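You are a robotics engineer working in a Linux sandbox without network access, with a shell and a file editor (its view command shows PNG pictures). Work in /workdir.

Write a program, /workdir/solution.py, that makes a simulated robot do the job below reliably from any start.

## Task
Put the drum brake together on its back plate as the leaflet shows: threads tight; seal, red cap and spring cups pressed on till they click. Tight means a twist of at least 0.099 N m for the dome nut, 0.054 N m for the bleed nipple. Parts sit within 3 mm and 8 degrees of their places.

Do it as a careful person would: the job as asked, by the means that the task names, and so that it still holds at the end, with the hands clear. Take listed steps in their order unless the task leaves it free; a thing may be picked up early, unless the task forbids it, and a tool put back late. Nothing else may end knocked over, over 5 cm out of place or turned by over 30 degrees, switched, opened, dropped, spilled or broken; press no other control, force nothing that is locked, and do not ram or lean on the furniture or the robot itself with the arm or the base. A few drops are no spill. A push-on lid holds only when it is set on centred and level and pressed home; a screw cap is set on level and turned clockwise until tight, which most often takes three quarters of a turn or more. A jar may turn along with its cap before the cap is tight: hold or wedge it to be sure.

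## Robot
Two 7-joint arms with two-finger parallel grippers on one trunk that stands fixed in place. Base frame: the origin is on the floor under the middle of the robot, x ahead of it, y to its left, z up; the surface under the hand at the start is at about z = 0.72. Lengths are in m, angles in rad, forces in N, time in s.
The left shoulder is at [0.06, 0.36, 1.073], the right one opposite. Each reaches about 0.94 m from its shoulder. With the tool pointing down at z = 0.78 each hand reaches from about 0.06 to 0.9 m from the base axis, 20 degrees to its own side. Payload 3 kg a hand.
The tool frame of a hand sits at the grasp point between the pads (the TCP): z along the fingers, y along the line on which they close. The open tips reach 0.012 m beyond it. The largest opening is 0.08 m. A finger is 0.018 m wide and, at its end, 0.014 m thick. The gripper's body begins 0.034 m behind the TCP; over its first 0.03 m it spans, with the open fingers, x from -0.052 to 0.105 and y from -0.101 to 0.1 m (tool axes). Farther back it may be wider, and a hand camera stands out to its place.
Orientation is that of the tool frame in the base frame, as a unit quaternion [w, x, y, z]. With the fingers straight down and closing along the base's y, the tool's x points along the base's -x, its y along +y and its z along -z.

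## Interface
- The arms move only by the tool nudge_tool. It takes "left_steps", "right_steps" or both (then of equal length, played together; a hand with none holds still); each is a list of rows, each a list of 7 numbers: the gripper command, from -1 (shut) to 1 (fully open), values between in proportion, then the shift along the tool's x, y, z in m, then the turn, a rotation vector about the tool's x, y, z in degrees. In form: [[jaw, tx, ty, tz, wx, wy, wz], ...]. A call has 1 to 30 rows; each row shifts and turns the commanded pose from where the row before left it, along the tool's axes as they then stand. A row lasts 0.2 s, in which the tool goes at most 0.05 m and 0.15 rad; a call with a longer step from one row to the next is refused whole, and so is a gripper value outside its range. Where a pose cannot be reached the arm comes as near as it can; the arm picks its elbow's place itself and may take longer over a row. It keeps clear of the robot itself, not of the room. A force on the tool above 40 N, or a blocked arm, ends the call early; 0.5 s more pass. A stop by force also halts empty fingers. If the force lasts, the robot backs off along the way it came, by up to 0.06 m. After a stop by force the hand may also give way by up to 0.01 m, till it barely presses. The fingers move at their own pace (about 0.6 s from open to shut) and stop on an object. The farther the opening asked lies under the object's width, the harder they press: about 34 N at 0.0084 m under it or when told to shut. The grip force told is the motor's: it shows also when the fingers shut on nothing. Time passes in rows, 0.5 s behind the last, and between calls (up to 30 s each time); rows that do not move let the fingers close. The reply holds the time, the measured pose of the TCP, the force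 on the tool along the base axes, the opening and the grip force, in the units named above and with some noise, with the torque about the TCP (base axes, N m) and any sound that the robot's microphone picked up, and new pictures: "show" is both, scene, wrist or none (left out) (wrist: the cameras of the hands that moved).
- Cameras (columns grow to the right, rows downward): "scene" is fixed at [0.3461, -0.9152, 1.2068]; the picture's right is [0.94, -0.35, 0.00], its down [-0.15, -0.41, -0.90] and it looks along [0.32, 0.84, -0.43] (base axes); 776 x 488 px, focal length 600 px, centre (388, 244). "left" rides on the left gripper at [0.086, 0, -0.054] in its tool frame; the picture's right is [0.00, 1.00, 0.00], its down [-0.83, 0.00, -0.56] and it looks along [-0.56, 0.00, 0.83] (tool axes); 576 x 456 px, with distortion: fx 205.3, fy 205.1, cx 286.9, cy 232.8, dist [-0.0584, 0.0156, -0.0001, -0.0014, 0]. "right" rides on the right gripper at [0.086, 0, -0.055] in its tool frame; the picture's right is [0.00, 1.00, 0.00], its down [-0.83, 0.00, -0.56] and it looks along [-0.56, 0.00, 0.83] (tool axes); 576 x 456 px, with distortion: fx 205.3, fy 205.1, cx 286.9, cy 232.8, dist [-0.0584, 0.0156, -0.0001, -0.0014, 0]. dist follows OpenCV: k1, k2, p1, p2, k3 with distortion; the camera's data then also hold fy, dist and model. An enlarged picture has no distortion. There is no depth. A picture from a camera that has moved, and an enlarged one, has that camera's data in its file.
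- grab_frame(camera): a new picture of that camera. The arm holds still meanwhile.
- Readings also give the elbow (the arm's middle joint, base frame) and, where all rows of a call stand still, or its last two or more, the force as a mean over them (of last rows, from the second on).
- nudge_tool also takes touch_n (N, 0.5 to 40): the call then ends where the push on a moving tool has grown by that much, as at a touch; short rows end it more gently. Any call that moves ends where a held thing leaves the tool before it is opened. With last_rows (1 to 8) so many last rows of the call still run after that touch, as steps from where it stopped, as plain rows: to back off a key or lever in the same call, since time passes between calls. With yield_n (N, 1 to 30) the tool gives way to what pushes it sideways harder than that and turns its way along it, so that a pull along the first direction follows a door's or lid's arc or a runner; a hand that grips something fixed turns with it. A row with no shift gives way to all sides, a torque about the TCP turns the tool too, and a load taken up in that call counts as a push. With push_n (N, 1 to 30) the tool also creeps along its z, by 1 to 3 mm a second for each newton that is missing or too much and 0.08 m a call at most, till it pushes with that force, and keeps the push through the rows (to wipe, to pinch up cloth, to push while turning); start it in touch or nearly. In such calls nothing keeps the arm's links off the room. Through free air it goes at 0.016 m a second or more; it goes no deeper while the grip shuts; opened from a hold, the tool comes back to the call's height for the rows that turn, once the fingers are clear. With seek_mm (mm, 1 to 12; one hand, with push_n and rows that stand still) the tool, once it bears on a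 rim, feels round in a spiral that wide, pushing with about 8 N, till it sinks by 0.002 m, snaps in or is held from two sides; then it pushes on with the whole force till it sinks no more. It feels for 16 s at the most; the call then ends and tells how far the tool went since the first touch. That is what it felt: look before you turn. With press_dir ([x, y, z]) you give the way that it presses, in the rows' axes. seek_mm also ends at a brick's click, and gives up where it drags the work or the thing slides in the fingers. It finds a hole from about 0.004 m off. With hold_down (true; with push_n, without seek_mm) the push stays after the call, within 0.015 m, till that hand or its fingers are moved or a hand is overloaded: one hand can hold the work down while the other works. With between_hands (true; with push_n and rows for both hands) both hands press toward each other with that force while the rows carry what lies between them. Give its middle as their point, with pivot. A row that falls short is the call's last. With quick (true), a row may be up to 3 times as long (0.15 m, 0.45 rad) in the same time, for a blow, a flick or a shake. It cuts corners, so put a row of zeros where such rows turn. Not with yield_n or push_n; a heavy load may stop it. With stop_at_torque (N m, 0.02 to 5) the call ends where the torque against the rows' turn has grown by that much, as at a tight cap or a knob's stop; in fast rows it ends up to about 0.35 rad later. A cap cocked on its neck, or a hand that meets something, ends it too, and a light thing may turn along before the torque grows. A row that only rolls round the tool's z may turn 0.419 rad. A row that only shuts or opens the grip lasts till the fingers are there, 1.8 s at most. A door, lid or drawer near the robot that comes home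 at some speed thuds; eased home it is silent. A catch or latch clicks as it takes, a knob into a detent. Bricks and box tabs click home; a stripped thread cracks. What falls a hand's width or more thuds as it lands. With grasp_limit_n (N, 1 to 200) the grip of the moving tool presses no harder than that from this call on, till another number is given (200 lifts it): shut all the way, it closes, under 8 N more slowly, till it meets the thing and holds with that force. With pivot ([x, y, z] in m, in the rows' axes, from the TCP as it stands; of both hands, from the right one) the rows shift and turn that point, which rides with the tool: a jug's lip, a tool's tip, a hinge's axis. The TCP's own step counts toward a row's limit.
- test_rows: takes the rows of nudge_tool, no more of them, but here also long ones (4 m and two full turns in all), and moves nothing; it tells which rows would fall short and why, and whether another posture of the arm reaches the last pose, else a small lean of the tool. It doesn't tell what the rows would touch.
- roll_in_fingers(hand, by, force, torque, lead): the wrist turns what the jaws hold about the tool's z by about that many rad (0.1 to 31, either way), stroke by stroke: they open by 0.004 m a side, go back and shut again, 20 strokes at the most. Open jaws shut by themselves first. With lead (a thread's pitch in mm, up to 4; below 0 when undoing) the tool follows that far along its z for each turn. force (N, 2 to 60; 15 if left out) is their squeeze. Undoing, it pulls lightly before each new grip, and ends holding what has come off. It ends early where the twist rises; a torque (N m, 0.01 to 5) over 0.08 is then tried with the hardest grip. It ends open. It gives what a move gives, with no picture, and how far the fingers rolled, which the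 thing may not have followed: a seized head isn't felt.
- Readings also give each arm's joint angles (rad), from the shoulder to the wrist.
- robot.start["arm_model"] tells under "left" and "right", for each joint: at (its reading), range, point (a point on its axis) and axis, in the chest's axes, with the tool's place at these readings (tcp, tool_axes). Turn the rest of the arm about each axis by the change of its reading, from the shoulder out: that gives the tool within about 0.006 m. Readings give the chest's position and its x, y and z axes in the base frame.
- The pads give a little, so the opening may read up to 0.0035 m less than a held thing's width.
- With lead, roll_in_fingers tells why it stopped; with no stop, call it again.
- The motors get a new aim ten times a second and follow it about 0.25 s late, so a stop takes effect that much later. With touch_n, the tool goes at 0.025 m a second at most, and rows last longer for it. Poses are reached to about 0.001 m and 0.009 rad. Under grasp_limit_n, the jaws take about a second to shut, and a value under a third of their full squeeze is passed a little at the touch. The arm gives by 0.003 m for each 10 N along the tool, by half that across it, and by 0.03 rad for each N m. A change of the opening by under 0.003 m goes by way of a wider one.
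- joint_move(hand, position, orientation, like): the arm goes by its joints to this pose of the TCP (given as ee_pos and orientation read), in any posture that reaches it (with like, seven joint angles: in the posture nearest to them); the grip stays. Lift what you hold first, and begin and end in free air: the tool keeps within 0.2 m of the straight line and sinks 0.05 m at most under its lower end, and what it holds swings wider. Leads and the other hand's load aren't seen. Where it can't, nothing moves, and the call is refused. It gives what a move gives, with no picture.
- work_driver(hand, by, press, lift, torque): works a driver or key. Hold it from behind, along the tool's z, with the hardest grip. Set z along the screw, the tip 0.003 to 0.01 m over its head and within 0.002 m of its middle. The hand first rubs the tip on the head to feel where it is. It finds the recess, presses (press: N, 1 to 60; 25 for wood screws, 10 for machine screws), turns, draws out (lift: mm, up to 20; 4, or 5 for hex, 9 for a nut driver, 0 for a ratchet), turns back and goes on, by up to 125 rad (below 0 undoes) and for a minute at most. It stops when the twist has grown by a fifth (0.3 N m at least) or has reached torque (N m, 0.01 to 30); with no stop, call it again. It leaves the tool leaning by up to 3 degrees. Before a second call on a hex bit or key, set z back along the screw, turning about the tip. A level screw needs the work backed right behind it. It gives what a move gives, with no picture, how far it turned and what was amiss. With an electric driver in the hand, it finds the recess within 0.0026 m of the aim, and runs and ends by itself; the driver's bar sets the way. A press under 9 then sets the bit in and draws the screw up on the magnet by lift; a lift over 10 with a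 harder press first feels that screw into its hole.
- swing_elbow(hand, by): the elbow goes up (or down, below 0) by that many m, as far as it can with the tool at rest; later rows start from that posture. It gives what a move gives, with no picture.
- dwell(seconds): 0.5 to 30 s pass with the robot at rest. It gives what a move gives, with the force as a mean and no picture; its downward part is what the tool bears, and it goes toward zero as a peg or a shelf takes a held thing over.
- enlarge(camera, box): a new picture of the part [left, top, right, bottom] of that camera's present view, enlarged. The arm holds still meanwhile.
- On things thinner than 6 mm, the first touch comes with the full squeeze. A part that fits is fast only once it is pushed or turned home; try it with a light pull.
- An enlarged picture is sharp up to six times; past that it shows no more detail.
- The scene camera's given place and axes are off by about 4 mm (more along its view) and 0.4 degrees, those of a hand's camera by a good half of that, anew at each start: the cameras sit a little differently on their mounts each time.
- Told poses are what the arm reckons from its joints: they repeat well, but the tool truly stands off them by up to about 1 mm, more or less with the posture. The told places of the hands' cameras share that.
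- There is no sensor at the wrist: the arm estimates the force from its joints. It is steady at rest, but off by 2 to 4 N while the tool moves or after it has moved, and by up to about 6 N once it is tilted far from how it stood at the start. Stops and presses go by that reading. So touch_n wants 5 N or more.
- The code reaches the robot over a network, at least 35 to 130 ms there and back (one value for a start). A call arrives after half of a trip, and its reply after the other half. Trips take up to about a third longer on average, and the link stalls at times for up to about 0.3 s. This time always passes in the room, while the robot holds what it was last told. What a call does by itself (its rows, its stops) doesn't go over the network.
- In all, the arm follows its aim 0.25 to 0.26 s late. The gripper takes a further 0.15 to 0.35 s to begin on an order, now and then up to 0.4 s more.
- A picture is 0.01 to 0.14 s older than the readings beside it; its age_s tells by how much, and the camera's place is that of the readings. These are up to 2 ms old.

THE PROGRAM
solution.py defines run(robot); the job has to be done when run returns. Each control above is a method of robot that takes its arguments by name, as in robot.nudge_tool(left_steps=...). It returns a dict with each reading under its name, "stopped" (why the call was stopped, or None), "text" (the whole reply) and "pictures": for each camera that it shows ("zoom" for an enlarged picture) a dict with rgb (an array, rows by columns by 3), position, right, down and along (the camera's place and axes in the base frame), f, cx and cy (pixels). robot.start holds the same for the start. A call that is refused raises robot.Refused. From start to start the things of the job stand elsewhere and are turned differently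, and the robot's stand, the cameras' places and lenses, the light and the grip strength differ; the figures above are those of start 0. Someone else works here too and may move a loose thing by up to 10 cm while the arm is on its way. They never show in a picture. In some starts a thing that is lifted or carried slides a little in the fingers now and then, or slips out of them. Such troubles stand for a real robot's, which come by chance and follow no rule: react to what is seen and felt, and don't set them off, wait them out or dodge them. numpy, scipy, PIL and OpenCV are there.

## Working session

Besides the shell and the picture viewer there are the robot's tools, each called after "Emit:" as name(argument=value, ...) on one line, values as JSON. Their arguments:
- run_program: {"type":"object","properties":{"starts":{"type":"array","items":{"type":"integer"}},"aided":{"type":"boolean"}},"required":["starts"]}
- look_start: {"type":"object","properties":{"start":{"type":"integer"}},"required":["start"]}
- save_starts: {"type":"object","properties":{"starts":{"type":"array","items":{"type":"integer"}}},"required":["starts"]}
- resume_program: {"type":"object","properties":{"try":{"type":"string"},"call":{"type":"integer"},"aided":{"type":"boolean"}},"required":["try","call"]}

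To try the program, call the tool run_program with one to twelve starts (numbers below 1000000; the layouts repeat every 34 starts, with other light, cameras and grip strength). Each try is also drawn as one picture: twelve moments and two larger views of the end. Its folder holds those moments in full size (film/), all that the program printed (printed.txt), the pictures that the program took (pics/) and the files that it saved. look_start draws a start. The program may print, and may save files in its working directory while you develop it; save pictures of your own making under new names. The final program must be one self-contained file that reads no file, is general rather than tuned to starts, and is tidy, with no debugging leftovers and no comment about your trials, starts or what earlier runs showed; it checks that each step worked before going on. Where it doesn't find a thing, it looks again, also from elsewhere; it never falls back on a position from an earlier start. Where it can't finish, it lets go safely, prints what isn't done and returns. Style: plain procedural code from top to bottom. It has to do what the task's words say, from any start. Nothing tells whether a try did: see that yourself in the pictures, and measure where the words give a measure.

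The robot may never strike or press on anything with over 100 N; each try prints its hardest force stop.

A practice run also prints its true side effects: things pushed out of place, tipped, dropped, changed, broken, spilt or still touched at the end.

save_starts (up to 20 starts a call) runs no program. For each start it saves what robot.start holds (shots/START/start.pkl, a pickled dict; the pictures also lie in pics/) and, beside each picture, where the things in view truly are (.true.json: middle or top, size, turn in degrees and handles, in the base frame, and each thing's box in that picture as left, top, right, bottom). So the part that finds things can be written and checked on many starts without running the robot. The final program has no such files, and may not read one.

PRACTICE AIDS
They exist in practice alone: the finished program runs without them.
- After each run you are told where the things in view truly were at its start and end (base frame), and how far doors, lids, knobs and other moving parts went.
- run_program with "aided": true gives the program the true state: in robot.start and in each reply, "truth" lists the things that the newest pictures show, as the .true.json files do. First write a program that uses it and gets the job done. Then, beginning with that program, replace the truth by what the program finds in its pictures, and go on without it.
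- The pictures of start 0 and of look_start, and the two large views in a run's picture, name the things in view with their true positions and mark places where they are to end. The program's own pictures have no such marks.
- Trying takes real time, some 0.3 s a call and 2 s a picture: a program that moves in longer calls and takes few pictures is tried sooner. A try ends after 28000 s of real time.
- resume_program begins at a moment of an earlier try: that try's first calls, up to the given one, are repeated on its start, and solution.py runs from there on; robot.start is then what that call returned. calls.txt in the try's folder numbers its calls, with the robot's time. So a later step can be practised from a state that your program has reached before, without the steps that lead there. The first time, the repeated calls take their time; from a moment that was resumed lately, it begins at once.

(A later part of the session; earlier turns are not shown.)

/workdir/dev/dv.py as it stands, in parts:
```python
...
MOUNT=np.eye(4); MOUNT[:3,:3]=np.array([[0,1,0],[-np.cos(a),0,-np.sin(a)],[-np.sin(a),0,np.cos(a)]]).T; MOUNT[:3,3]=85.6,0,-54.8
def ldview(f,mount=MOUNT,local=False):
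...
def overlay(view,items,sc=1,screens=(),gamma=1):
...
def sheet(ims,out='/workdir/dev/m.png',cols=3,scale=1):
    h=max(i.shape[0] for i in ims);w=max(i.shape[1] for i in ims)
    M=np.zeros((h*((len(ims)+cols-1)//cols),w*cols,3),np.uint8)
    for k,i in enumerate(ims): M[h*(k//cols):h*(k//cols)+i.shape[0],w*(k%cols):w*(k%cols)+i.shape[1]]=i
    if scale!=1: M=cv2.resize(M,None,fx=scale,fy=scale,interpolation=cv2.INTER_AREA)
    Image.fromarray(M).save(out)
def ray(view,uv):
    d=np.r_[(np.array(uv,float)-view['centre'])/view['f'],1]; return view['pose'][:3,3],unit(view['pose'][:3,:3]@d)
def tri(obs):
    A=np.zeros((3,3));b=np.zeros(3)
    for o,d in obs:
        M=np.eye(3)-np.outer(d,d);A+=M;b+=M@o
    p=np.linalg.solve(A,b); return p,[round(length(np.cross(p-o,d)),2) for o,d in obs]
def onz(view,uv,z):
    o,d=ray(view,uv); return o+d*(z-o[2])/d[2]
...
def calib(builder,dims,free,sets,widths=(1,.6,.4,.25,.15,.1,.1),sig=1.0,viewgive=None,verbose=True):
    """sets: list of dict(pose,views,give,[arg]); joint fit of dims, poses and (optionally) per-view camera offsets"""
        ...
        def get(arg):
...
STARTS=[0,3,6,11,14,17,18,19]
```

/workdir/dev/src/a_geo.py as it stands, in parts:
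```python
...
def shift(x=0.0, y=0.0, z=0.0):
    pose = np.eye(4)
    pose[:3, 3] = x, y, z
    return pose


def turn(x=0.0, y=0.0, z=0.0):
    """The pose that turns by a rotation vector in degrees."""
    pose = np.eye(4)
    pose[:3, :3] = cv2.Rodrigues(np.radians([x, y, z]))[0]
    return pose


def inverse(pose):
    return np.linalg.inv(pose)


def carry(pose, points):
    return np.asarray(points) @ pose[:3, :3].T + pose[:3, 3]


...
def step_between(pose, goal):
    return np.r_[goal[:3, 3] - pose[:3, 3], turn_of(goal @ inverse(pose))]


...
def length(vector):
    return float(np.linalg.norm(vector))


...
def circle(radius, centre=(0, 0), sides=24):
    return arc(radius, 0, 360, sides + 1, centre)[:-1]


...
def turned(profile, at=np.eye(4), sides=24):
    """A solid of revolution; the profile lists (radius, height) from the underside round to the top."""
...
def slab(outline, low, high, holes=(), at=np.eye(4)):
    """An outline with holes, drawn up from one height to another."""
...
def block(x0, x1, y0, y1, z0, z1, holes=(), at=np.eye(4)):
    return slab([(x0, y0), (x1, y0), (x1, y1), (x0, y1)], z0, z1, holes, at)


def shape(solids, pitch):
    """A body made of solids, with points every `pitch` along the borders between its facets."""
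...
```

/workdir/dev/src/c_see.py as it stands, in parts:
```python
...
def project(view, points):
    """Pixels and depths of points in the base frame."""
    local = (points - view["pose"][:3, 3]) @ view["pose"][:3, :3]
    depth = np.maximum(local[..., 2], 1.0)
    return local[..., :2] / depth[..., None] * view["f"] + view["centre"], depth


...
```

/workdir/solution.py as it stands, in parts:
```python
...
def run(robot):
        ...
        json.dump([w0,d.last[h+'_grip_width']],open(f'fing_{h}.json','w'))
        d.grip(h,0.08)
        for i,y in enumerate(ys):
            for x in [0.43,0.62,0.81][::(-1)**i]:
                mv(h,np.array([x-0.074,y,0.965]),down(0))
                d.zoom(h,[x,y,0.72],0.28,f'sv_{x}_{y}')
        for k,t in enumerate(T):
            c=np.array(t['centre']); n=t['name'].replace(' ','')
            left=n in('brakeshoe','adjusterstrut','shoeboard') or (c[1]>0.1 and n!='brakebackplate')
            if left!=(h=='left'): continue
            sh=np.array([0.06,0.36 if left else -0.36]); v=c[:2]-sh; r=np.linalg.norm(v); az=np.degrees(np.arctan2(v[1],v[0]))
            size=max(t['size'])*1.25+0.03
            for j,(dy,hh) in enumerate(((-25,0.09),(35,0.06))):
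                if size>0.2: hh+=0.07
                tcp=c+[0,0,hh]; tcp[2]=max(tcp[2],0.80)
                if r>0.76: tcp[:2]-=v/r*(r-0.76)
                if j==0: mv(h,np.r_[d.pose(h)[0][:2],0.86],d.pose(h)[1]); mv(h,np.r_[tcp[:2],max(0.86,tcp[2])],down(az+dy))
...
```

View /workdir/dev/m.png

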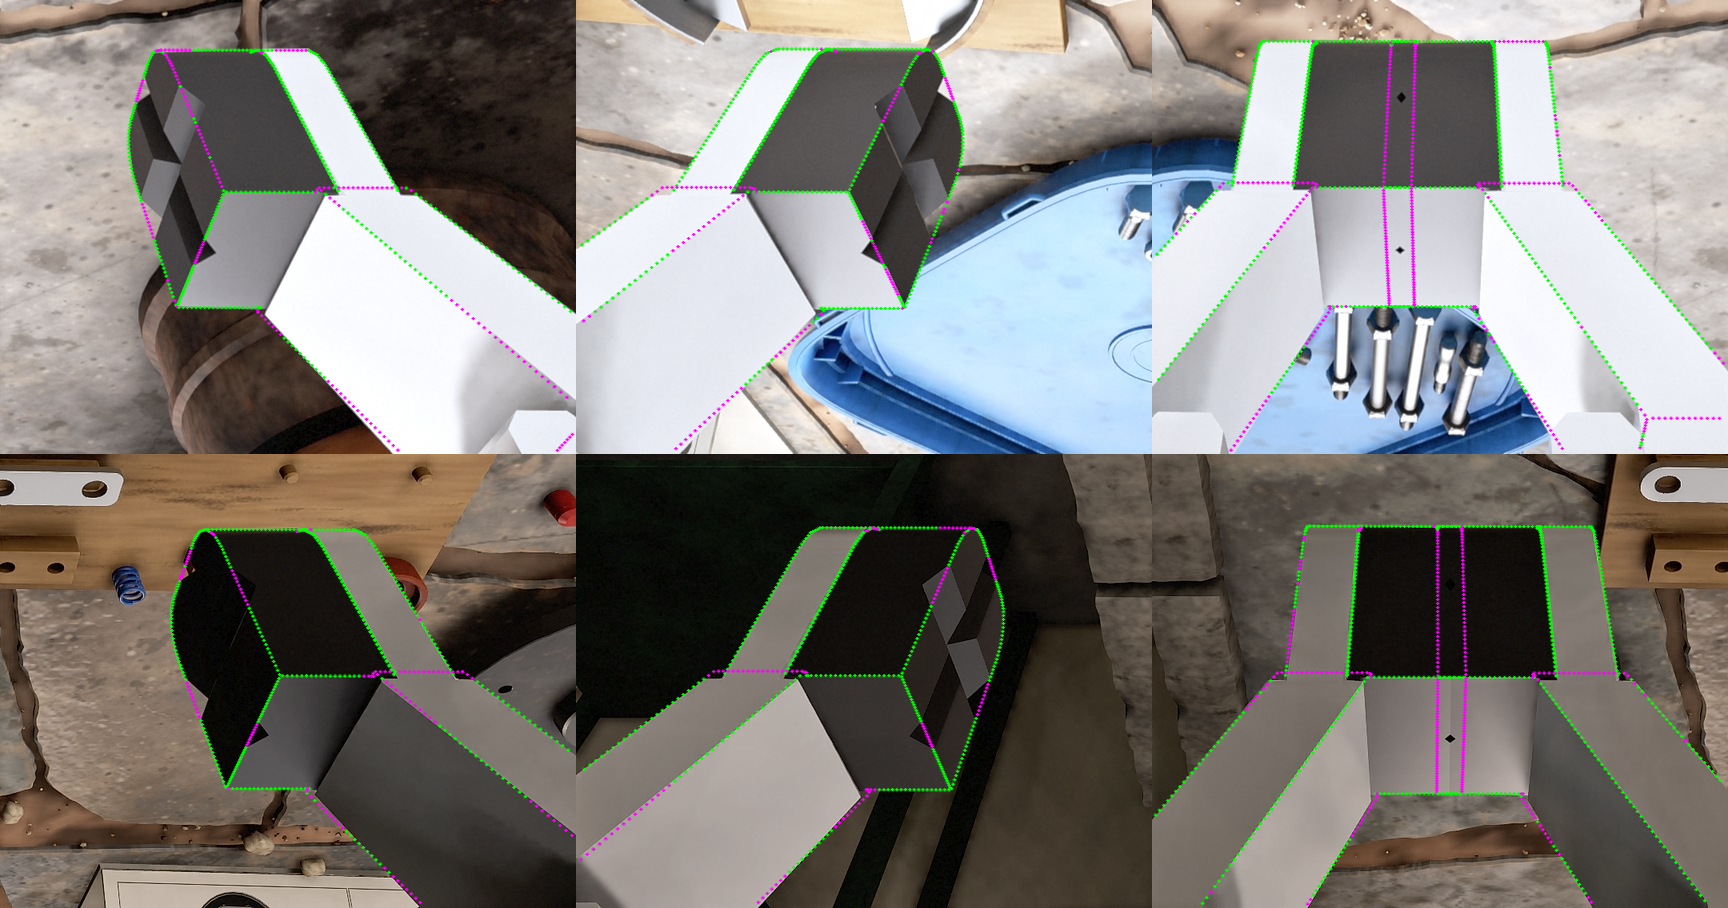

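```bash
cd /workdir/dev; cat > t2.py <<'EOF'
from dv import *
F=dict(hx=8.75,top=-5.5,tip=12.0,r=4.25,t=9.45,t2=14.35,i0=7.9,o0=15.3,i1=18.4,o1=26.3,z1=-22.5,lean=5.5,op=39.85,top2=-5.5)
def fingers(d):
    hx,r=d['hx'],d['r']
    side=[(hx,d['top']),*arc(r,0,90,5,(hx-r,d['tip']-r)),*arc(r,90,180,5,(r-hx,d['tip']-r)),(-hx,d['top'])]
    S=[]
    for s in (0,180):
        at=turn(z=s)@shift(y=d['op'])
        S+=[slab(side,-d['t'],0,at=at@turn(x=90)),slab(side,-d['t2'],-d['t'],at=at@turn(x=90))]
        for k in (1,-1):
            S+=[slab([(d['i0'],0),(d['o0'],0),(d['o1'],d['z1']-d['top']),(d['i1'],d['z1']-d['top'])],*sorted((0,-12*k)),at=at@shift(k*hx,0,d['top2'])@turn(y=-k*d['lean'])@turn(z=90)@turn(x=90))]
    return shape(S,0.4)
EOF
cat > t3.py <<'EOF'
from t2 import *
import itertools
sets=[]
B=fingers(F)
for s in STARTS:
  for h in ('left','right'):
    V=[ldview(f'../runs/010_start{s}/fing_{h}_{i}.pkl',local=True) for i in range(2)]
    t=time.time()
    res=[fit(B,shift(.53*u,y,.85*u),V,[5,5,5,.3,.3,.3],2.) for u,y in itertools.product((-6,-4,-2,0,2,4,6),(-4,-2,0,2,4))]
    res.sort(key=lambda r:-r[1]); P,m=res[0]
    print(s,h,step_between(np.eye(4),P),np.array([r[1] for r in res[:8]]),'%.1f'%(time.time()-t))
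    sets.append(dict(pose=P,belief=np.eye(4),views=V,give=[5,5,5,.3,.3,.3]))
d=calib(fingers,F,['hx','tip','r','t','t2','i0','o0','i1','o1','lean','top2'],sets)
for s in sets: print(step_between(np.eye(4),s['pose']))
print(np.mean([step_between(np.eye(4),s['pose']) for s in sets],0),np.std([step_between(np.eye(4),s['pose']) for s in sets],0))
sheet([overlay(v,[(fingers(d),s['pose'])],gamma=.7) for s in (sets[0],sets[3],sets[8]) for i,v in enumerate(s['views'])])
pickle.dump((d,[s['pose'] for s in sets]),open('F.pkl','wb'))
EOF
python3 t3.py
```

```text
0 left [ 3.34 -3.54 -0.16 -0.15  0.01 -0.07] [0.47 0.47 0.47 0.47 0.47 0.47 0.24 0.23] 3.4
0 right [1.1  0.03 1.57 0.11 0.37 0.07] [0.46 0.46 0.46 0.46 0.46 0.46 0.46 0.46] 3.6
3 left [-4.43  0.68  3.49  0.11 -0.06 -0.17] [0.44 0.26 0.25 0.25 0.24 0.23 0.23 0.21] 4.4
3 right [ 1.61  1.   -1.76  0.08 -0.01  0.3 ] [0.5  0.5  0.5  0.5  0.5  0.5  0.5  0.27] 3.7
6 left [ 2.53 -0.31 -2.27  0.18  0.17 -0.21] [0.53 0.53 0.53 0.53 0.53 0.53 0.53 0.28] 3.5
6 right [0.47 0.45 0.13 0.17 0.45 0.24] [0.47 0.47 0.47 0.47 0.47 0.47 0.47 0.47] 3.4
11 left [ 4.23 -1.59 -3.91 -0.21 -0.13 -0.15] [0.44 0.44 0.24 0.24 0.23 0.21 0.21 0.2 ] 3.3
11 right [ 1.29 -0.87 -0.41 -0.28  0.21  0.11] [0.48 0.47 0.47 0.47 0.47 0.25 0.23 0.23] 3.4
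14 left [ 1.2  -1.72 -6.56 -0.06 -0.15  0.04] [0.54 0.54 0.54 0.54 0.54 0.54 0.24 0.21] 3.6
14 right [ 1.1  -2.   -3.17  0.15  0.36  0.89] [0.28 0.28 0.27 0.26 0.25 0.25 0.24 0.24] 4.1
17 left [-1.58  0.79  3.8  -0.08  0.37  0.1 ] [0.46 0.46 0.46 0.45 0.45 0.38 0.36 0.31] 3.5
17 right [ 1.98 -0.02 -1.77  0.27  0.09 -0.16] [0.51 0.51 0.51 0.51 0.51 0.51 0.5  0.26] 2.7
18 left [-0.75  0.73 -4.46  0.03 -0.18 -0.08] [0.53 0.53 0.53 0.53 0.53 0.53 0.52 0.26] 3.5
18 right [ 0.91 -0.79  1.24  0.06  0.27  0.03] [0.47 0.47 0.47 0.47 0.47 0.47 0.47 0.47] 3.7
19 left [ 0.58  0.72 -4.32 -0.09  0.04  0.07] [0.53 0.53 0.53 0.53 0.53 0.53 0.3  0.25] 2.9
19 right [ 1.86  0.19 -0.94 -0.11 -0.04 -0.04] [0.47 0.46 0.46 0.46 0.46 0.46 0.45 0.26] 2.8
hx=8.81(0.01) tip=11.87(0.01) r=4.39(0.02) t=9.37(0.01) t2=14.26(0.01) i0=7.62(0.01) o0=15.47(0.02) i1=17.70(0.02) o1=25.43(0.04) lean=4.53(0.04) top2=-5.69(0.01)
met [0.55 0.57 0.58 0.56 0.51 0.6  0.59 0.58 0.62 0.59 0.58 0.56 0.51 0.54 0.6  0.52 0.59 0.63 0.19 0.34 0.55 0.58 0.62 0.58 0.6  0.62 0.6  0.55 0.61 0.62 0.57 0.53]
[ 3.43 -3.51 -0.15 -0.12 -0.22 -0.01]
[ 1.2   0.08  1.6   0.18 -0.17  0.12]
[-4.33  0.68  3.51  0.12 -0.51 -0.13]
[ 1.7   1.01 -1.72  0.11 -0.36  0.32]
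[ 2.63 -0.32 -2.26  0.15  0.01 -0.22]
[ 0.57  0.47  0.17  0.2  -0.01  0.24]
[ 4.3  -1.59 -3.89 -0.25 -0.13 -0.17]
[ 1.39 -0.83 -0.38 -0.21 -0.13  0.14]
[ 1.29 -1.73 -6.54 -0.08 -0.25  0.01]
[ 1.7  -1.98 -3.55 -0.16  0.28  0.29]
[-1.48  0.78  3.8  -0.1   0.11  0.11]
[ 2.07 -0.02 -1.74  0.27 -0.19 -0.17]
[-0.65  0.72 -4.44  0.   -0.39 -0.09]
[ 1.   -0.78  1.26  0.06 -0.05  0.03]
[ 0.68  0.69 -4.29 -0.13 -0.04  0.04]
[ 1.95  0.19 -0.95 -0.08 -0.24 -0.07]
[ 1.09 -0.38 -1.22 -0.   -0.14  0.03] [1.94 1.23 2.83 0.16 0.19 0.16]
```

View /workdir/dev/m.png

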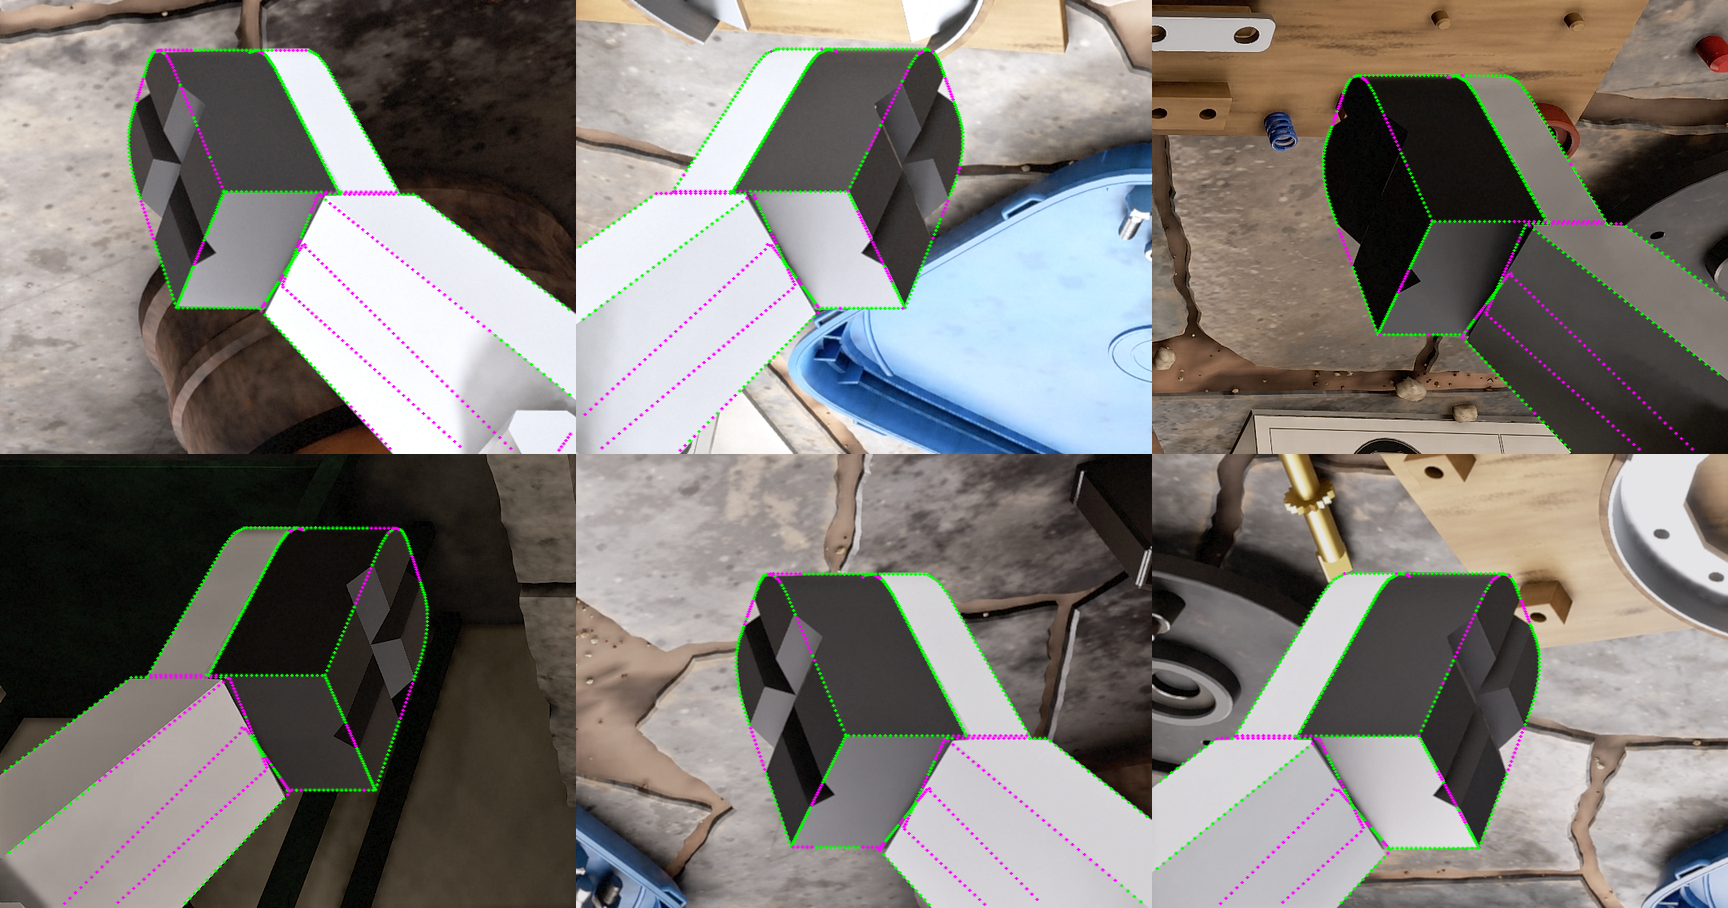

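```bash
cd /workdir/dev; cat > t4.py <<'EOF'
from t2 import *
import itertools
d,P=pickle.load(open('F.pkl','rb')); B=fingers(d)
M={}
for i,(s,h) in enumerate(itertools.product(STARTS,('left','right'))):
    V=[ldview(f'../runs/010_start{s}/fing_{h}_{i}.pkl',local=True) for i in range(2)]
    p,m=fit(B,P[i],V,[5,5,5,.2,.2,.2],.6,belief=np.eye(4))
    if m<.45:
        res=[fit(B,shift(.53*u-.85*w,y,.85*u+.53*w),V,[5,5,5,.2,.2,.2],2.,belief=np.eye(4)) for u,y,w in itertools.product((-3,0,3),(-3,0,3),(-9,-6,-3,3,6,9))]
        p,m=max(res,key=lambda r:r[1])
    print(s,h,step_between(np.eye(4),p),round(m,2))
    M[s,h]=inverse(p)@MOUNT
pickle.dump(M,open('mounts.pkl','wb'))
EOF
python3 t4.py; cat >> dv.py <<'EOF'
import re
MOUNTS=pickle.load(open('/workdir/dev/mounts.pkl','rb'))
def cv(f):
    f=f if f.startswith('/') else '/workdir/runs/'+f
    s=int(re.search(r'_start(\d+)',f).group(1)); h=pickle.load(open(f,'rb')).get('hand','scene')
    return ldview(f,MOUNTS.get((s,h),MOUNT))
EOF
cat > t5.py <<'EOF'
from dv import *
V=[cv(f'003_start0/plate{i}.pkl') for i in (0,1,2,4)]
off=[(0,0),(576,0),(1152,0),(576,454)]
P=shift(681,-92,720)@turn(z=95)
for name,pts in dict(h0=[(246,84),(828,88),(1546,125),(820,555)],h1=[(304,80),(879,85),(1571,165),(881,551)],p0=[(134,268),(707,240),(1339,145),(716,733)],p1=[(445,249),(1022,215),(1517,351),(1017,719)],s0=[(256,346),(828,368),(1303,279),(835,777)],s1=[(338,342),(922,361),(1362,332),(912,774)]).items():
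    p,e=tri([ray(v,np.subtract(q,o)) for v,q,o in zip(V,pts,off)]); print(name,carry(inverse(P),p),e)
# shoe: web outline from top view
for nm,o,pts in (('shoeB0',(0,454),[(373,505),(223,676),(254,771),(370,463),(404,474),(413,505),(398,535),(322,574),(274,635),(265,717),(297,785),(289,868),(264,850),(276,503),(305,481)]),):
    v=cv(f'004_start0/{nm}.pkl'); P=shift(566,219,744)@turn(z=-96)
    for q in pts: print(q,carry(inverse(P),onz(v,np.subtract(q,o),746)))
    for q in [(276,503),(270,498),(260,494),(250,504),(180,690),(174,690),(162,690),(262,868),(256,872),(247,866)]: print('top',q,carry(inverse(P),onz(v,np.subtract(q,o),759)))
V=[cv(f'004_start0/shoeB{i}.pkl') for i in range(3)]
for pts in ([(373,505),(699,563),(1608,695)],[(254,771),(936,712),(1328,684)],[(413,505),(713,528),(1643,704)]):
    p,e=tri([ray(v,np.subtract(q,(576*i,454))) for i,(v,q) in enumerate(zip(V,pts))]); print(carry(inverse(P),p),e)
EOF
python3 t5.py
```

```text
0 left [ 3.43 -3.51 -0.15 -0.12 -0.19 -0.01] 0.56
0 right [ 1.21  0.05  1.6   0.14 -0.14  0.06] 0.57
3 left [-4.32  0.68  3.51  0.12 -0.43 -0.13] 0.56
3 right [ 1.7   0.97 -1.72  0.06 -0.29  0.25] 0.58
6 left [ 2.63 -0.32 -2.25  0.16  0.01 -0.21] 0.61
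6 right [ 0.57  0.44  0.17  0.15 -0.01  0.16] 0.57
11 left [ 4.3  -1.56 -3.9  -0.2  -0.12 -0.1 ] 0.53
11 right [ 1.39 -0.82 -0.38 -0.19 -0.09  0.15] 0.55
14 left [ 1.29 -1.72 -6.53 -0.07 -0.2   0.03] 0.61
14 right [ 3.65 -0.65 -4.82 -0.18 -0.04  0.13] 0.58
17 left [-1.49  0.78  3.81 -0.1   0.09  0.11] 0.56
17 right [ 2.08 -0.02 -1.74  0.27 -0.15 -0.17] 0.6
18 left [-0.65  0.72 -4.44  0.01 -0.32 -0.08] 0.61
18 right [ 1.   -0.79  1.26  0.05 -0.05  0.02] 0.58
19 left [ 0.68  0.69 -4.29 -0.13 -0.01  0.04] 0.62
19 right [ 1.95  0.2  -0.95 -0.06 -0.19 -0.05] 0.55
h0 [-11.07  64.23  21.1 ] [0.45, 0.32, 0.42, 0.22]
h1 [12.89 63.82 20.66] [0.3, 0.51, 0.43, 0.32]
p0 [-65.2    0.48  57.64] [0.63, 0.43, 0.36, 0.15]
p1 [66.26 -0.43 57.87] [0.02, 0.17, 0.3, 0.2]
s0 [-20.74 -62.39  46.62] [0.55, 0.28, 0.54, 0.46]
s1 [ 20.97 -62.2   47.08] [0.84, 0.73, 0.74, 0.51]
(373, 505) [-25.31 -60.16   2.  ]
(223, 676) [19.53  2.82  2.  ]
(254, 771) [ 5.39 36.41  2.  ]
(370, 463) [-22.58 -73.28   2.  ]
(404, 474) [-34.23 -71.05   2.  ]
(413, 505) [-38.61 -61.59   2.  ]
(398, 535) [-34.97 -51.41   2.  ]
(322, 574) [-10.99 -35.85   2.  ]
(274, 635) [  3.17 -13.42   2.  ]
(265, 717) [ 3.4 16.   2. ]
(297, 785) [-10.67  40.09   2.  ]
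(289, 868) [-11.21  72.79   2.  ]
(264, 850) [-1.21 66.58  2.  ]
(276, 503) [  6.96 -57.34   2.  ]
(305, 481) [ -1.89 -65.35   2.  ]
top (276, 503) [  6.51 -55.66  15.  ]
top (270, 498) [  8.52 -56.94  15.  ]
top (260, 494) [ 11.72 -57.8   15.  ]
top (250, 504) [ 14.52 -54.5   15.  ]
top (180, 690) [31.9   6.61 15.  ]
top (174, 690) [33.86  6.82 15.  ]
top (162, 690) [37.78  7.23 15.  ]
top (262, 868) [-1.07 66.71 15.  ]
top (256, 872) [ 0.86 68.43 15.  ]
top (247, 866) [ 4.2 66.5 15. ]
[-25.36 -60.32   1.2 ] [0.07, 0.13, 0.08]
[ 5.31 36.78  1.54] [0.22, 0.15, 0.08]
[-37.53 -65.    -0.31] [3.42, 5.27, 8.45]
```

```bash
cd /workdir/dev; cat > md.py <<'EOF'
from dv import *
D={};B={}
D['plate']=dict(R=98,Ri=94.5,rt=27,ru=15,c=.8,fl=21,bo=29,bt=31,br=21.2,bf=24,bh=12,bc=1,pr=2.5,pt=58,px=66,sx=21,sy=-62,s1=8,z1=35,s2=5,z2=41,s3=4,z3=47,hx=12,hy=64,hr=3.6,sc=.8,ph=0)
def plate(d):
    g=lambda *k:[d[x] for x in k]
    R,Ri,rt,ru,c,fl,bo,bt,br,bf,bh,bc,pr,pt,px,sx,sy,s1,z1,s2,z2,s3,z3,hx,hy,hr,sc,ph=d.values()
    S=[turned([(R,ru),(R,rt-c),(R-c,rt),(Ri,rt),(Ri,ru)],turn(z=ph),36),
       slab(circle(96,sides=36),ru,fl,[circle(hr,(s*hx,hy)) for s in (-1,1)]),
       turned([(bo,fl),(bo,bt-bc),(bo-bc,bt),(br+bc,bt),(br,bt-bc),(br,bf),(bh,bf),(bh,fl)],sides=32)]
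    for s in (-1,1):
        S+=[turned([(pr,fl),(pr,pt-sc),(pr-sc,pt)],shift(s*px),16),
            turned([(s1,fl),(s1,z1-sc),(s1-sc,z1),(s2,z1),(s2,z2-sc),(s2-sc,z2),(s3,z2),(s3,z3-sc),(s3-sc,z3)],shift(s*sx,sy))]
    return shape(S,1.0)
B['plate']=plate
D['seal']=dict(R=21.2,h=12,c=.8,ri=17.3,fl=7,rh=13)
B['seal']=lambda d:shape([turned([(d['R']-d['c'],0),(d['R'],d['c']),(d['R'],d['h']-d['c']),(d['R']-d['c'],d['h']),(d['ri']+d['c'],d['h']),(d['ri'],d['h']-d['c']),(d['ri'],d['fl']),(d['rh'],d['fl']),(d['rh'],0)],shift(z=-6),32)],.8)
D['cylinder']=dict(R=13,L=22,zc=24,rb=11.8,L2=27,rb2=7,L3=31,rp=5,L4=34,pr=7.5,pt=44,c=.8,ph=3.2,bx=20,by=10,b0=7,fr=3,fx=12)
def cyl(d):
    R,L,zc,rb,L2,rb2,L3,rp,L4,pr,pt,c,ph,bx,by,b0,fr,fx=d.values()
    half=[(R,L),(rb,L),(rb,L2),(rb2,L3),(rp,L3),(rp,L4)]
    o=shift(z=-22)
    S=[turned([(r,-z) for r,z in half[::-1]]+half,o@shift(z=zc)@turn(y=90)),
       turned([(pr,zc),(pr,pt-c),(pr-c,pt),(ph+c,pt),(ph,pt-c),(ph,pt-6)],o),block(-bx,bx,-by,by,b0,zc-5,at=o)]
    S+=[turned([(fr-.8,0),(fr,.8),(fr,b0)],o@shift(s*fx),16) for s in (-1,1)]
    return shape(S,.7)
B['cylinder']=cyl
D['nipple']=dict(rt=3,h0=6,h1=14,hx=6.93,rs=3.5,h=23,c=.9,hc=.9,rc=5.5)
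B['nipple']=lambda d:shape([turned([(d['rt']-.6,0),(d['rt'],.6),(d['rt'],d['h0'])],shift(z=-11.5)),slab(circle(d['hx'],sides=6),d['h0'],d['h1']-d['hc'],at=shift(z=-11.5)),
     turned([(d['hx']*.866,d['h1']-d['hc']),(d['rc'],d['h1']),(d['rs'],d['h1']),(d['rs'],d['h']-d['c']),(d['rs']-d['c'],d['h'])],shift(z=-11.5))],.35)
D['cap']=dict(R=6.5,h=14,h1=12,rt=4.3)
B['cap']=lambda d:shape([turned([(d['R'],0),(d['R'],d['h1']),(d['rt'],d['h'])],shift(z=-7))],.35)
D['nut']=dict(hx=8.08,h1=10,hc=.9,rc=6.5,r1=6,h2=13,r2=4,h3=15.5,h=17)
B['nut']=lambda d:shape([slab(circle(d['hx'],sides=6),0,d['h1']-d['hc'],at=shift(z=-8.5)),
     turned([(d['hx']*.866,d['h1']-d['hc']),(d['rc'],d['h1']),(d['r1'],d['h1']),(d['r1'],d['h2']),(d['r2'],d['h3']),(.2,d['h'])],shift(z=-8.5))],.35)
D['spring']=dict(R=6.5,ri=4.7,h=14,c=.55)
B['spring']=lambda d:shape([turned([(d['R']-d['c'],0),(d['R'],d['c']),(d['R'],d['h']-d['c']),(d['R']-d['c'],d['h']),(d['ri']+d['c'],d['h']),(d['ri'],d['h']-d['c']),(d['ri'],0)],shift(z=-7))],.35)
D['cup']=dict(R=9,h=8,c=.4,ri=7.2,fl=2,rh=3)
B['cup']=lambda d:shape([turned([(d['R']-d['c'],0),(d['R'],d['c']),(d['R'],d['h']-d['c']),(d['R']-d['c'],d['h']),(d['ri']+d['c'],d['h']),(d['ri'],d['h']-d['c']),(d['ri'],d['fl']),(d['rh'],d['fl']),(d['rh'],0)],shift(z=-4))],.4)
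D['link']=dict(L=33,W=11,r1=10.5,r2=5,hx=21,hr=5.8,t=2,L2=33)
def link(d):
    L,W,r1,r2,hx,hr,t,L2=d.values()
    o=[*arc(r1,-90,0,6,(L-r1,r1-W)),*arc(r1,0,90,6,(L-r1,W-r1)),*arc(r2,90,180,6,(r2-L2,W-r2)),*arc(r2,180,270,6,(r2-L2,r2-W))]
    return shape([slab(o,-t,t,[circle(hr,(s*hx,0)) for s in (-1,1)])],.6)
B['link']=link
W=[(44.4,-67.3),(23.7,-75.3),(12.1,-73),(7.7,-63.6),(11.3,-53.4),(35.3,-37.9),(49.5,-15.4),(49.7,14),(35.6,38.1),(35.1,70.8)]
D['shoe']=dict(r0=78.3,r1=80.3,r2=84.3,a0=-47.5,a1=55,b0=-45.9,b1=53,h=15,h2=14.5,t=1.5,r_a=5.7,r_p=3.2,r_s=3.2,sx=52,sy=34.5,px=66,py=0,rw=79.5,**{f'{c}{i}':W[i][k] for i in range(10) for k,c in enumerate('XY')})
def shoe(d):
    o=shift(-46,2)
    web=[(d[f'X{i}'],d[f'Y{i}']) for i in range(10)]+list(arc(d['rw'],d['a1'],d['a0'],14))
    return shape([slab(web,-d['t'],d['t'],[circle(d['r_a'],(21,-62)),circle(d['r_p'],(d['px'],d['py'])),circle(d['r_s'],(d['sx'],d['sy']))],o),
      slab([*arc(d['r0'],d['a0'],d['a1'],20),*arc(d['r1'],d['a1'],d['a0'],20)],-d['h'],d['h'],at=o),
      slab([*arc(d['r1'],d['b0'],d['b1'],20),*arc(d['r2'],d['b1'],d['b0'],20)],-d['h2'],d['h2'],at=o)],1.0)
B['shoe']=shoe
D['strut']=dict(r=5,L=44,wr=9.5,wt=2,t0=42,t1=60,tw=6,tz0=-6,tz1=-2,pr=2.6,px=52,pz=-13,wx=0)
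def strut(d):
    r,L,wr,wt,t0,t1,tw,tz0,tz1,pr,px,pz,wx=d.values()
    S=[turned([(r,-L),(r,L)],turn(y=90)),turned([(wr,wx-wt),(wr,wx+wt)],turn(y=90))]
    for s in (0,180): S+=[block(t0,t1,-tw,tw,tz0,tz1,at=turn(z=s)),turned([(pr-.7,pz),(pr,pz+.7),(pr,tz0)],turn(z=s)@shift(px),16)]
    return shape(S,.7)
B['strut']=strut
NAMES={'plate':'brakebackplate','seal':'hubseal','cylinder':'wheelcylinder','nipple':'bleednipple','cap':'dustcap','nut':'domenut','spring':'steadyspring','cup':'springcup','link':'anchorlink','shoe':'brakeshoe','strut':'adjusterstrut'}
OLD={'seal':('seal',14),'cylinder':('cyl',7),'nipple':('nip',12),'cap':('cap',13),'nut':('nut',8),'spring':('spring',4),'cup':('cup',9),'link':('link',6),'strut':('strut',5),'shoe':('shoeB',3)}
def tpose(kind,t,sign=1):
    c=np.array(t['centre'])*1e3
    if kind=='plate': c[2]=720
    P=shift(*c)@turn(z=t['yaw'])@turn(x=sign*t['tilt'])
    if kind=='strut': P=P@shift(z=1.5)
    return P
def sets_of(kind):
    out=[]
    T0=pickle.load(open('/workdir/runs/010_start0/start.pkl','rb'))['truth']
    for s in STARTS:
        for f in sorted(glob.glob(f'/workdir/runs/010_start{s}/cu_{NAMES[kind]}_*_0.pkl')):
            t,later=pickle.load(open(f[:-5]+'1.truth','rb'))
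            cand=[u for u in later if u['name']==t['name']]
            if not cand or min(length(np.subtract(u['centre'],t['centre'])) for u in cand)>.003: continue
            V=[cv(f),cv(f[:-5]+'1.pkl')]
            if s==0 and kind=='plate': V=[cv(f'003_start0/plate{i}.pkl') for i in range(5)]+[cv('003_start0/z6.pkl')]+V
            if s==0 and kind in OLD and T0[OLD[kind][1]]==t: V=[cv(g) for g in sorted(glob.glob(f'/workdir/runs/004_start0/{OLD[kind][0]}?.pkl'))]+V
            out.append(dict(start=s,truth=t,views=V,pose=tpose(kind,t)))
    if kind=='seal': out.insert(0,dict(start=0,truth=T0[14],views=[cv(f'004_start0/seal{i}.pkl') for i in range(3)],pose=tpose(kind,T0[14])))
    return out
def crop(v,im,P,r,sc,size=384):
    px,dp=project(v,P[:3,3]); h=r*v['f']/dp*sc; c=(px+.5)*sc
    M=np.array([[size/2/h,0,size/2-c[0]*size/2/h],[0,size/2/h,size/2-c[1]*size/2/h]])
    return cv2.warpAffine(im,M,(size,size),flags=cv2.INTER_AREA)
def show(b,s,v,size=384):
    r=b['radius']*1.08; sc=size/2/(r*v['f']/project(v,s['pose'][:3,3])[1])
    return crop(v,overlay(v,[(b,s['pose'])],sc=sc,gamma=.7),s['pose'],r,sc,size)
if os.path.exists('/workdir/dev/D.pkl'):
    for k,v in pickle.load(open('/workdir/dev/D.pkl','rb')).items():
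        if k in D: D[k].update({a:b for a,b in v.items() if a in D[k]})
def save(kind):
    old=pickle.load(open('/workdir/dev/D.pkl','rb')) if os.path.exists('/workdir/dev/D.pkl') else {}
    old[kind]=D[kind]; pickle.dump(old,open('/workdir/dev/D.pkl','wb'))
EOF
cat > t6.py <<'EOF'
from md import *
ims=[]
for kind in ['seal','cylinder','nipple','cap','nut','spring','cup','link','shoe','strut']:
    S=sets_of(kind); s=max(S,key=lambda s:len(s['views'])); b=B[kind](D[kind])
    res=[fit(b,tpose(kind,s['truth'],sg)@turn(z=z),s['views'],[2,2,.5,.3,.3,3] if kind!='strut' else [2,2,2,5,5,3],1.5) for sg in (1,-1) for z in ((0,30) if kind in('nut','nipple') else (0,180) if kind=='link' else (0,))]
    P,m=max(res,key=lambda r:r[1]); print(kind,len(S),len(b['points']),[round(r[1],2) for r in res],step_between(s['pose'],P)); s['pose']=P
    vs=s['views']; ims+=[show(b,s,v) for v in ([vs[0],vs[-1]] if kind=='cap' else vs[1:3])]
sheet(ims,cols=4)
EOF
python3 t6.py
```

```text
seal 8 2486 [np.float64(0.28), np.float64(0.28)] [-0.19 -0.37 -0.63  1.02  0.71 -1.1 ]
cylinder 8 4692 [np.float64(0.3), np.float64(0.3)] [-1.04 -0.34  0.57 -0.34  0.04  0.12]
nipple 8 2058 [np.float64(0.29), np.float64(0.26), np.float64(0.29), np.float64(0.26)] [-1.25 -0.06  0.66  0.41  0.17 -0.11]
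cap 8 1318 [np.float64(0.3), np.float64(0.3)] [-0.09  0.14 -1.47 -0.54 -0.7   0.03]
nut 16 1720 [np.float64(0.25), np.float64(0.22), np.float64(0.25), np.float64(0.22)] [-1.53 -0.21  0.56 -0.05 -0.01  3.18]
spring 15 2700 [np.float64(0.44), np.float64(0.44)] [-0.56 -0.63 -0.47  0.01  0.02  4.45]
cup 16 2239 [np.float64(0.38), np.float64(0.38)] [-0.29  0.33 -0.37 -0.51 -0.16  0.29]
link 8 1288 [np.float64(0.36), np.float64(0.32), np.float64(0.36), np.float64(0.32)] [-0.09  0.48 -0.51  0.11  0.57 -0.14]
shoe 16 3035 [np.float64(0.55), np.float64(0.55)] [ 0.42  0.02  0.38  0.51  0.03 -0.04]
strut 8 3961 [np.float64(0.4), np.float64(0.53)] [  0.11   2.69   0.68 -94.61 -32.41  -0.02]
```

View /workdir/dev/m.png

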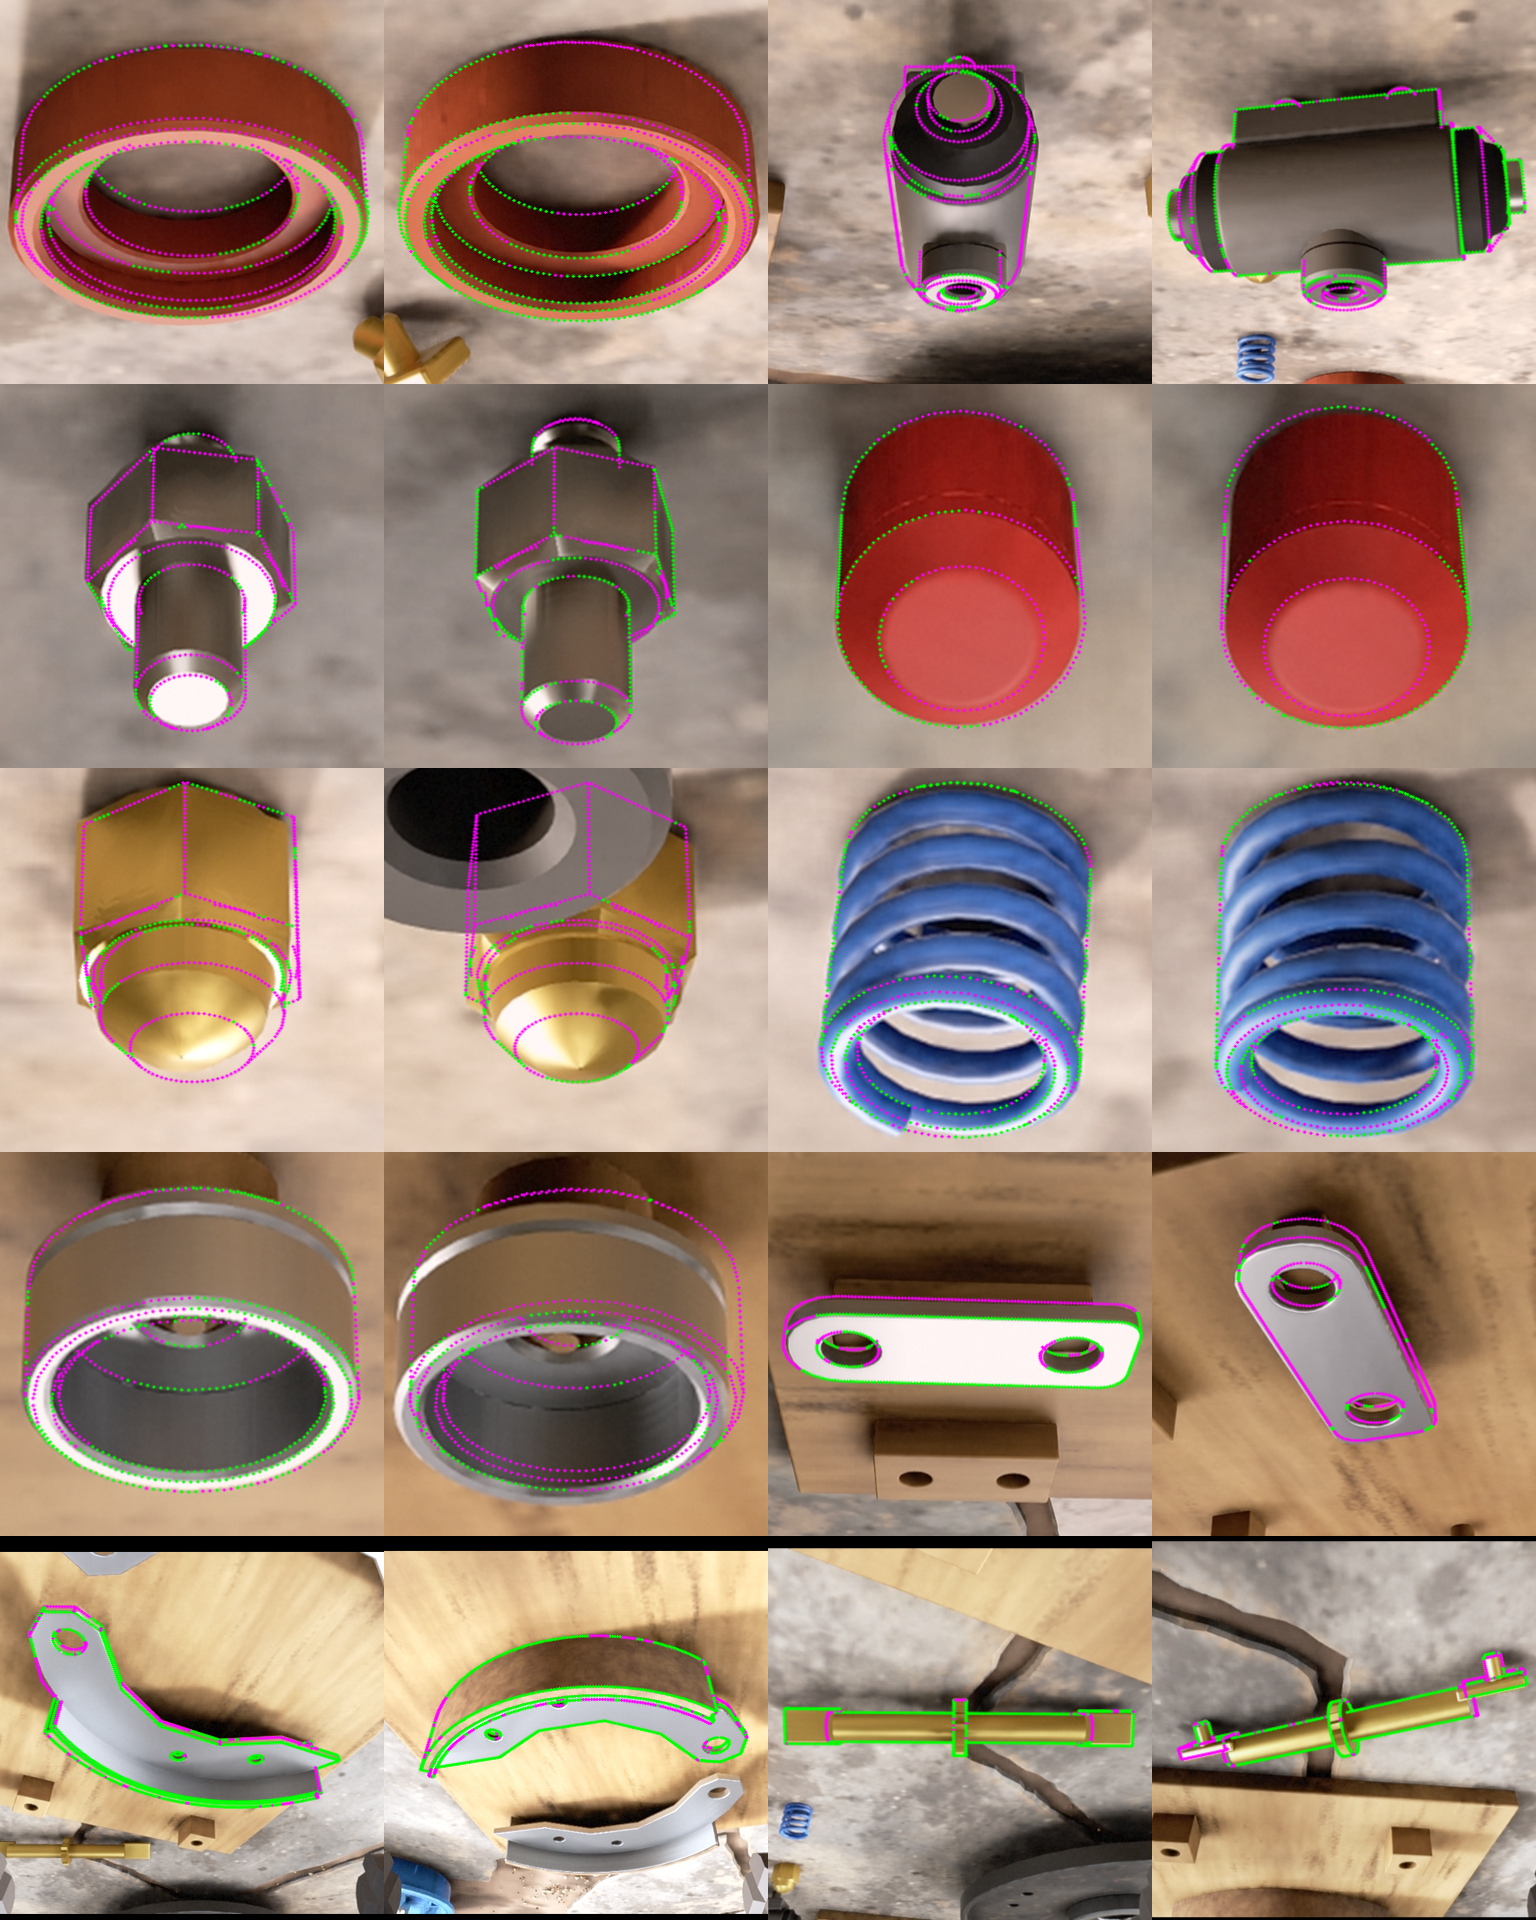

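```bash
cd /workdir/dev; cat > t7.py <<'EOF'
from md import *
def run(kind,free=None,widths=(.5,.35,.25,.15,.1,.1),nshow=4,thr=.7,size=384):
    b=B[kind](D[kind]); sets=[]
    give={'strut':[2,2,2,5,5,3],'shoe':[1.5,1.5,.7,.3,.3,1]}.get(kind,[1,1,.6,.3,.3,2])
    if kind=='plate': give=[1,1,.6,.2,.2,1]
    for s in sets_of(kind):
        if kind!='strut' and s['truth']['tilt'] not in (0,180): continue
        for v in s['views']:
            res=[]
            for sg in ((1,-1) if kind=='strut' else (1,)):
              for z in ((0,30) if kind in('nut','nipple') else (0,180) if kind=='link' else (0,)):
                P0=tpose(kind,s['truth'],sg)@turn(z=z)
                res.append((*fit(b,P0,[v],give,1.5),P0,z))
            P,m,P0,z=max(res,key=lambda r:r[1]); sets.append(dict(pose=P,belief=P0,views=[v],give=give,m=m,z=z))
    med=np.median([s['m'] for s in sets]); n=len(sets); sets=[s for s in sets if s['m']>thr*med]
    print(kind,len(sets),n,set(s['z'] for s in sets))
    D[kind]=calib(B[kind],D[kind],free or list(D[kind]),sets,widths=widths,sig=.5); save(kind)
    e=np.array([step_between(s['belief'],s['pose']) for s in sets]); print('mean',e.mean(0),'sd',e.std(0))
    b=B[kind](D[kind])
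    return [show(b,s,s['views'][0],size) for s in [sets[i] for i in np.linspace(1,len(sets)-1,nshow).astype(int)]]
if __name__=='__main__':
    ims=[]
    for k in sys.argv[1:]: ims+=run(k)
    sheet(ims,cols=4)
EOF
time python3 t7.py seal cylinder nipple cap nut
```

```text
seal 17 17 {0}
R=21.72(0.02) h=11.99(0.02) c=0.81(0.00) ri=17.93(0.01) fl=6.52(0.02) rh=12.94(0.01)
met [0.76 0.75 0.76 0.74 0.71 0.75 0.74 0.71 0.71 0.78 0.77 0.74 0.75 0.72 0.73 0.72 0.71]
mean [ 0.21 -0.35 -0.17 -0.08 -0.02  0.07] sd [0.47 0.49 0.52 0.13 0.14 0.41]
cylinder 19 19 {0}
R=12.94(0.01) L=21.71(0.02) zc=24.76(0.09) rb=11.94(0.01) L2=25.99(0.03) rb2=7.94(0.02) L3=30.99(0.03) rp=4.99(0.01) L4=34.01(0.04) pr=7.26(0.01) pt=43.85(0.09) c=-0.01(0.01) ph=4.06(0.01) bx=19.67(0.03) by=10.81(0.02) b0=8.08(0.10) fr=3.09(0.09) fx=11.92(0.07)
met [0.67 0.69 0.67 0.7  0.67 0.53 0.57 0.58 0.66 0.65 0.65 0.55 0.62 0.64 0.68 0.62 0.64 0.59 0.64]
mean [ 0.08 -0.09  0.01 -0.03  0.12  0.  ] sd [0.47 0.39 0.53 0.15 0.12 0.37]
nipple 16 17 {0}
rt=4.00(0.03) h0=4.74(0.05) h1=13.24(0.05) hx=6.83(0.01) rs=3.54(0.00) h=22.16(0.05) c=0.99(0.01) hc=-0.07(0.02) rc=5.50(0.50)
met [0.63 0.55 0.59 0.62 0.62 0.54 0.6  0.46 0.65 0.65 0.63 0.62 0.66 0.61 0.62 0.62]
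mean [ 0.49  0.04  0.14 -0.22  0.54 -0.11] sd [0.48 0.63 0.52 0.44 0.22 0.61]
cap 17 19 {0}
R=6.41(0.01) h=13.62(0.02) h1=11.63(0.02) rt=4.08(0.01)
met [0.89 0.87 0.89 0.86 0.78 0.87 0.84 0.81 0.87 0.86 0.8  0.88 0.84 0.88 0.82 0.8  0.81]
mean [ 0.21 -0.1   0.07 -0.04 -0.14 -0.15] sd [0.4  0.38 0.8  0.18 0.12 0.98]
nut 29 29 {0}
hx=8.16(0.01) h1=10.21(0.02) hc=0.90(0.01) rc=6.23(0.01) r1=6.21(0.01) h2=12.07(0.02) r2=4.37(0.01) h3=15.04(0.02) h=17.00(0.50)
met [0.58 0.57 0.6  0.5  0.36 0.61 0.61 0.51 0.56 0.57 0.55 0.55 0.56 0.57 0.56 0.54 0.55 0.59 0.57 0.55 0.6  0.59 0.56 0.62 0.64 0.54 0.46 0.55 0.5 ]
mean [ 0.52  0.21  0.15 -0.03 -0.   -0.09] sd [0.68 0.8  0.66 0.15 0.16 0.42]
real	0m17.171s
user	0m16.604s
sys	0m0.317s
```

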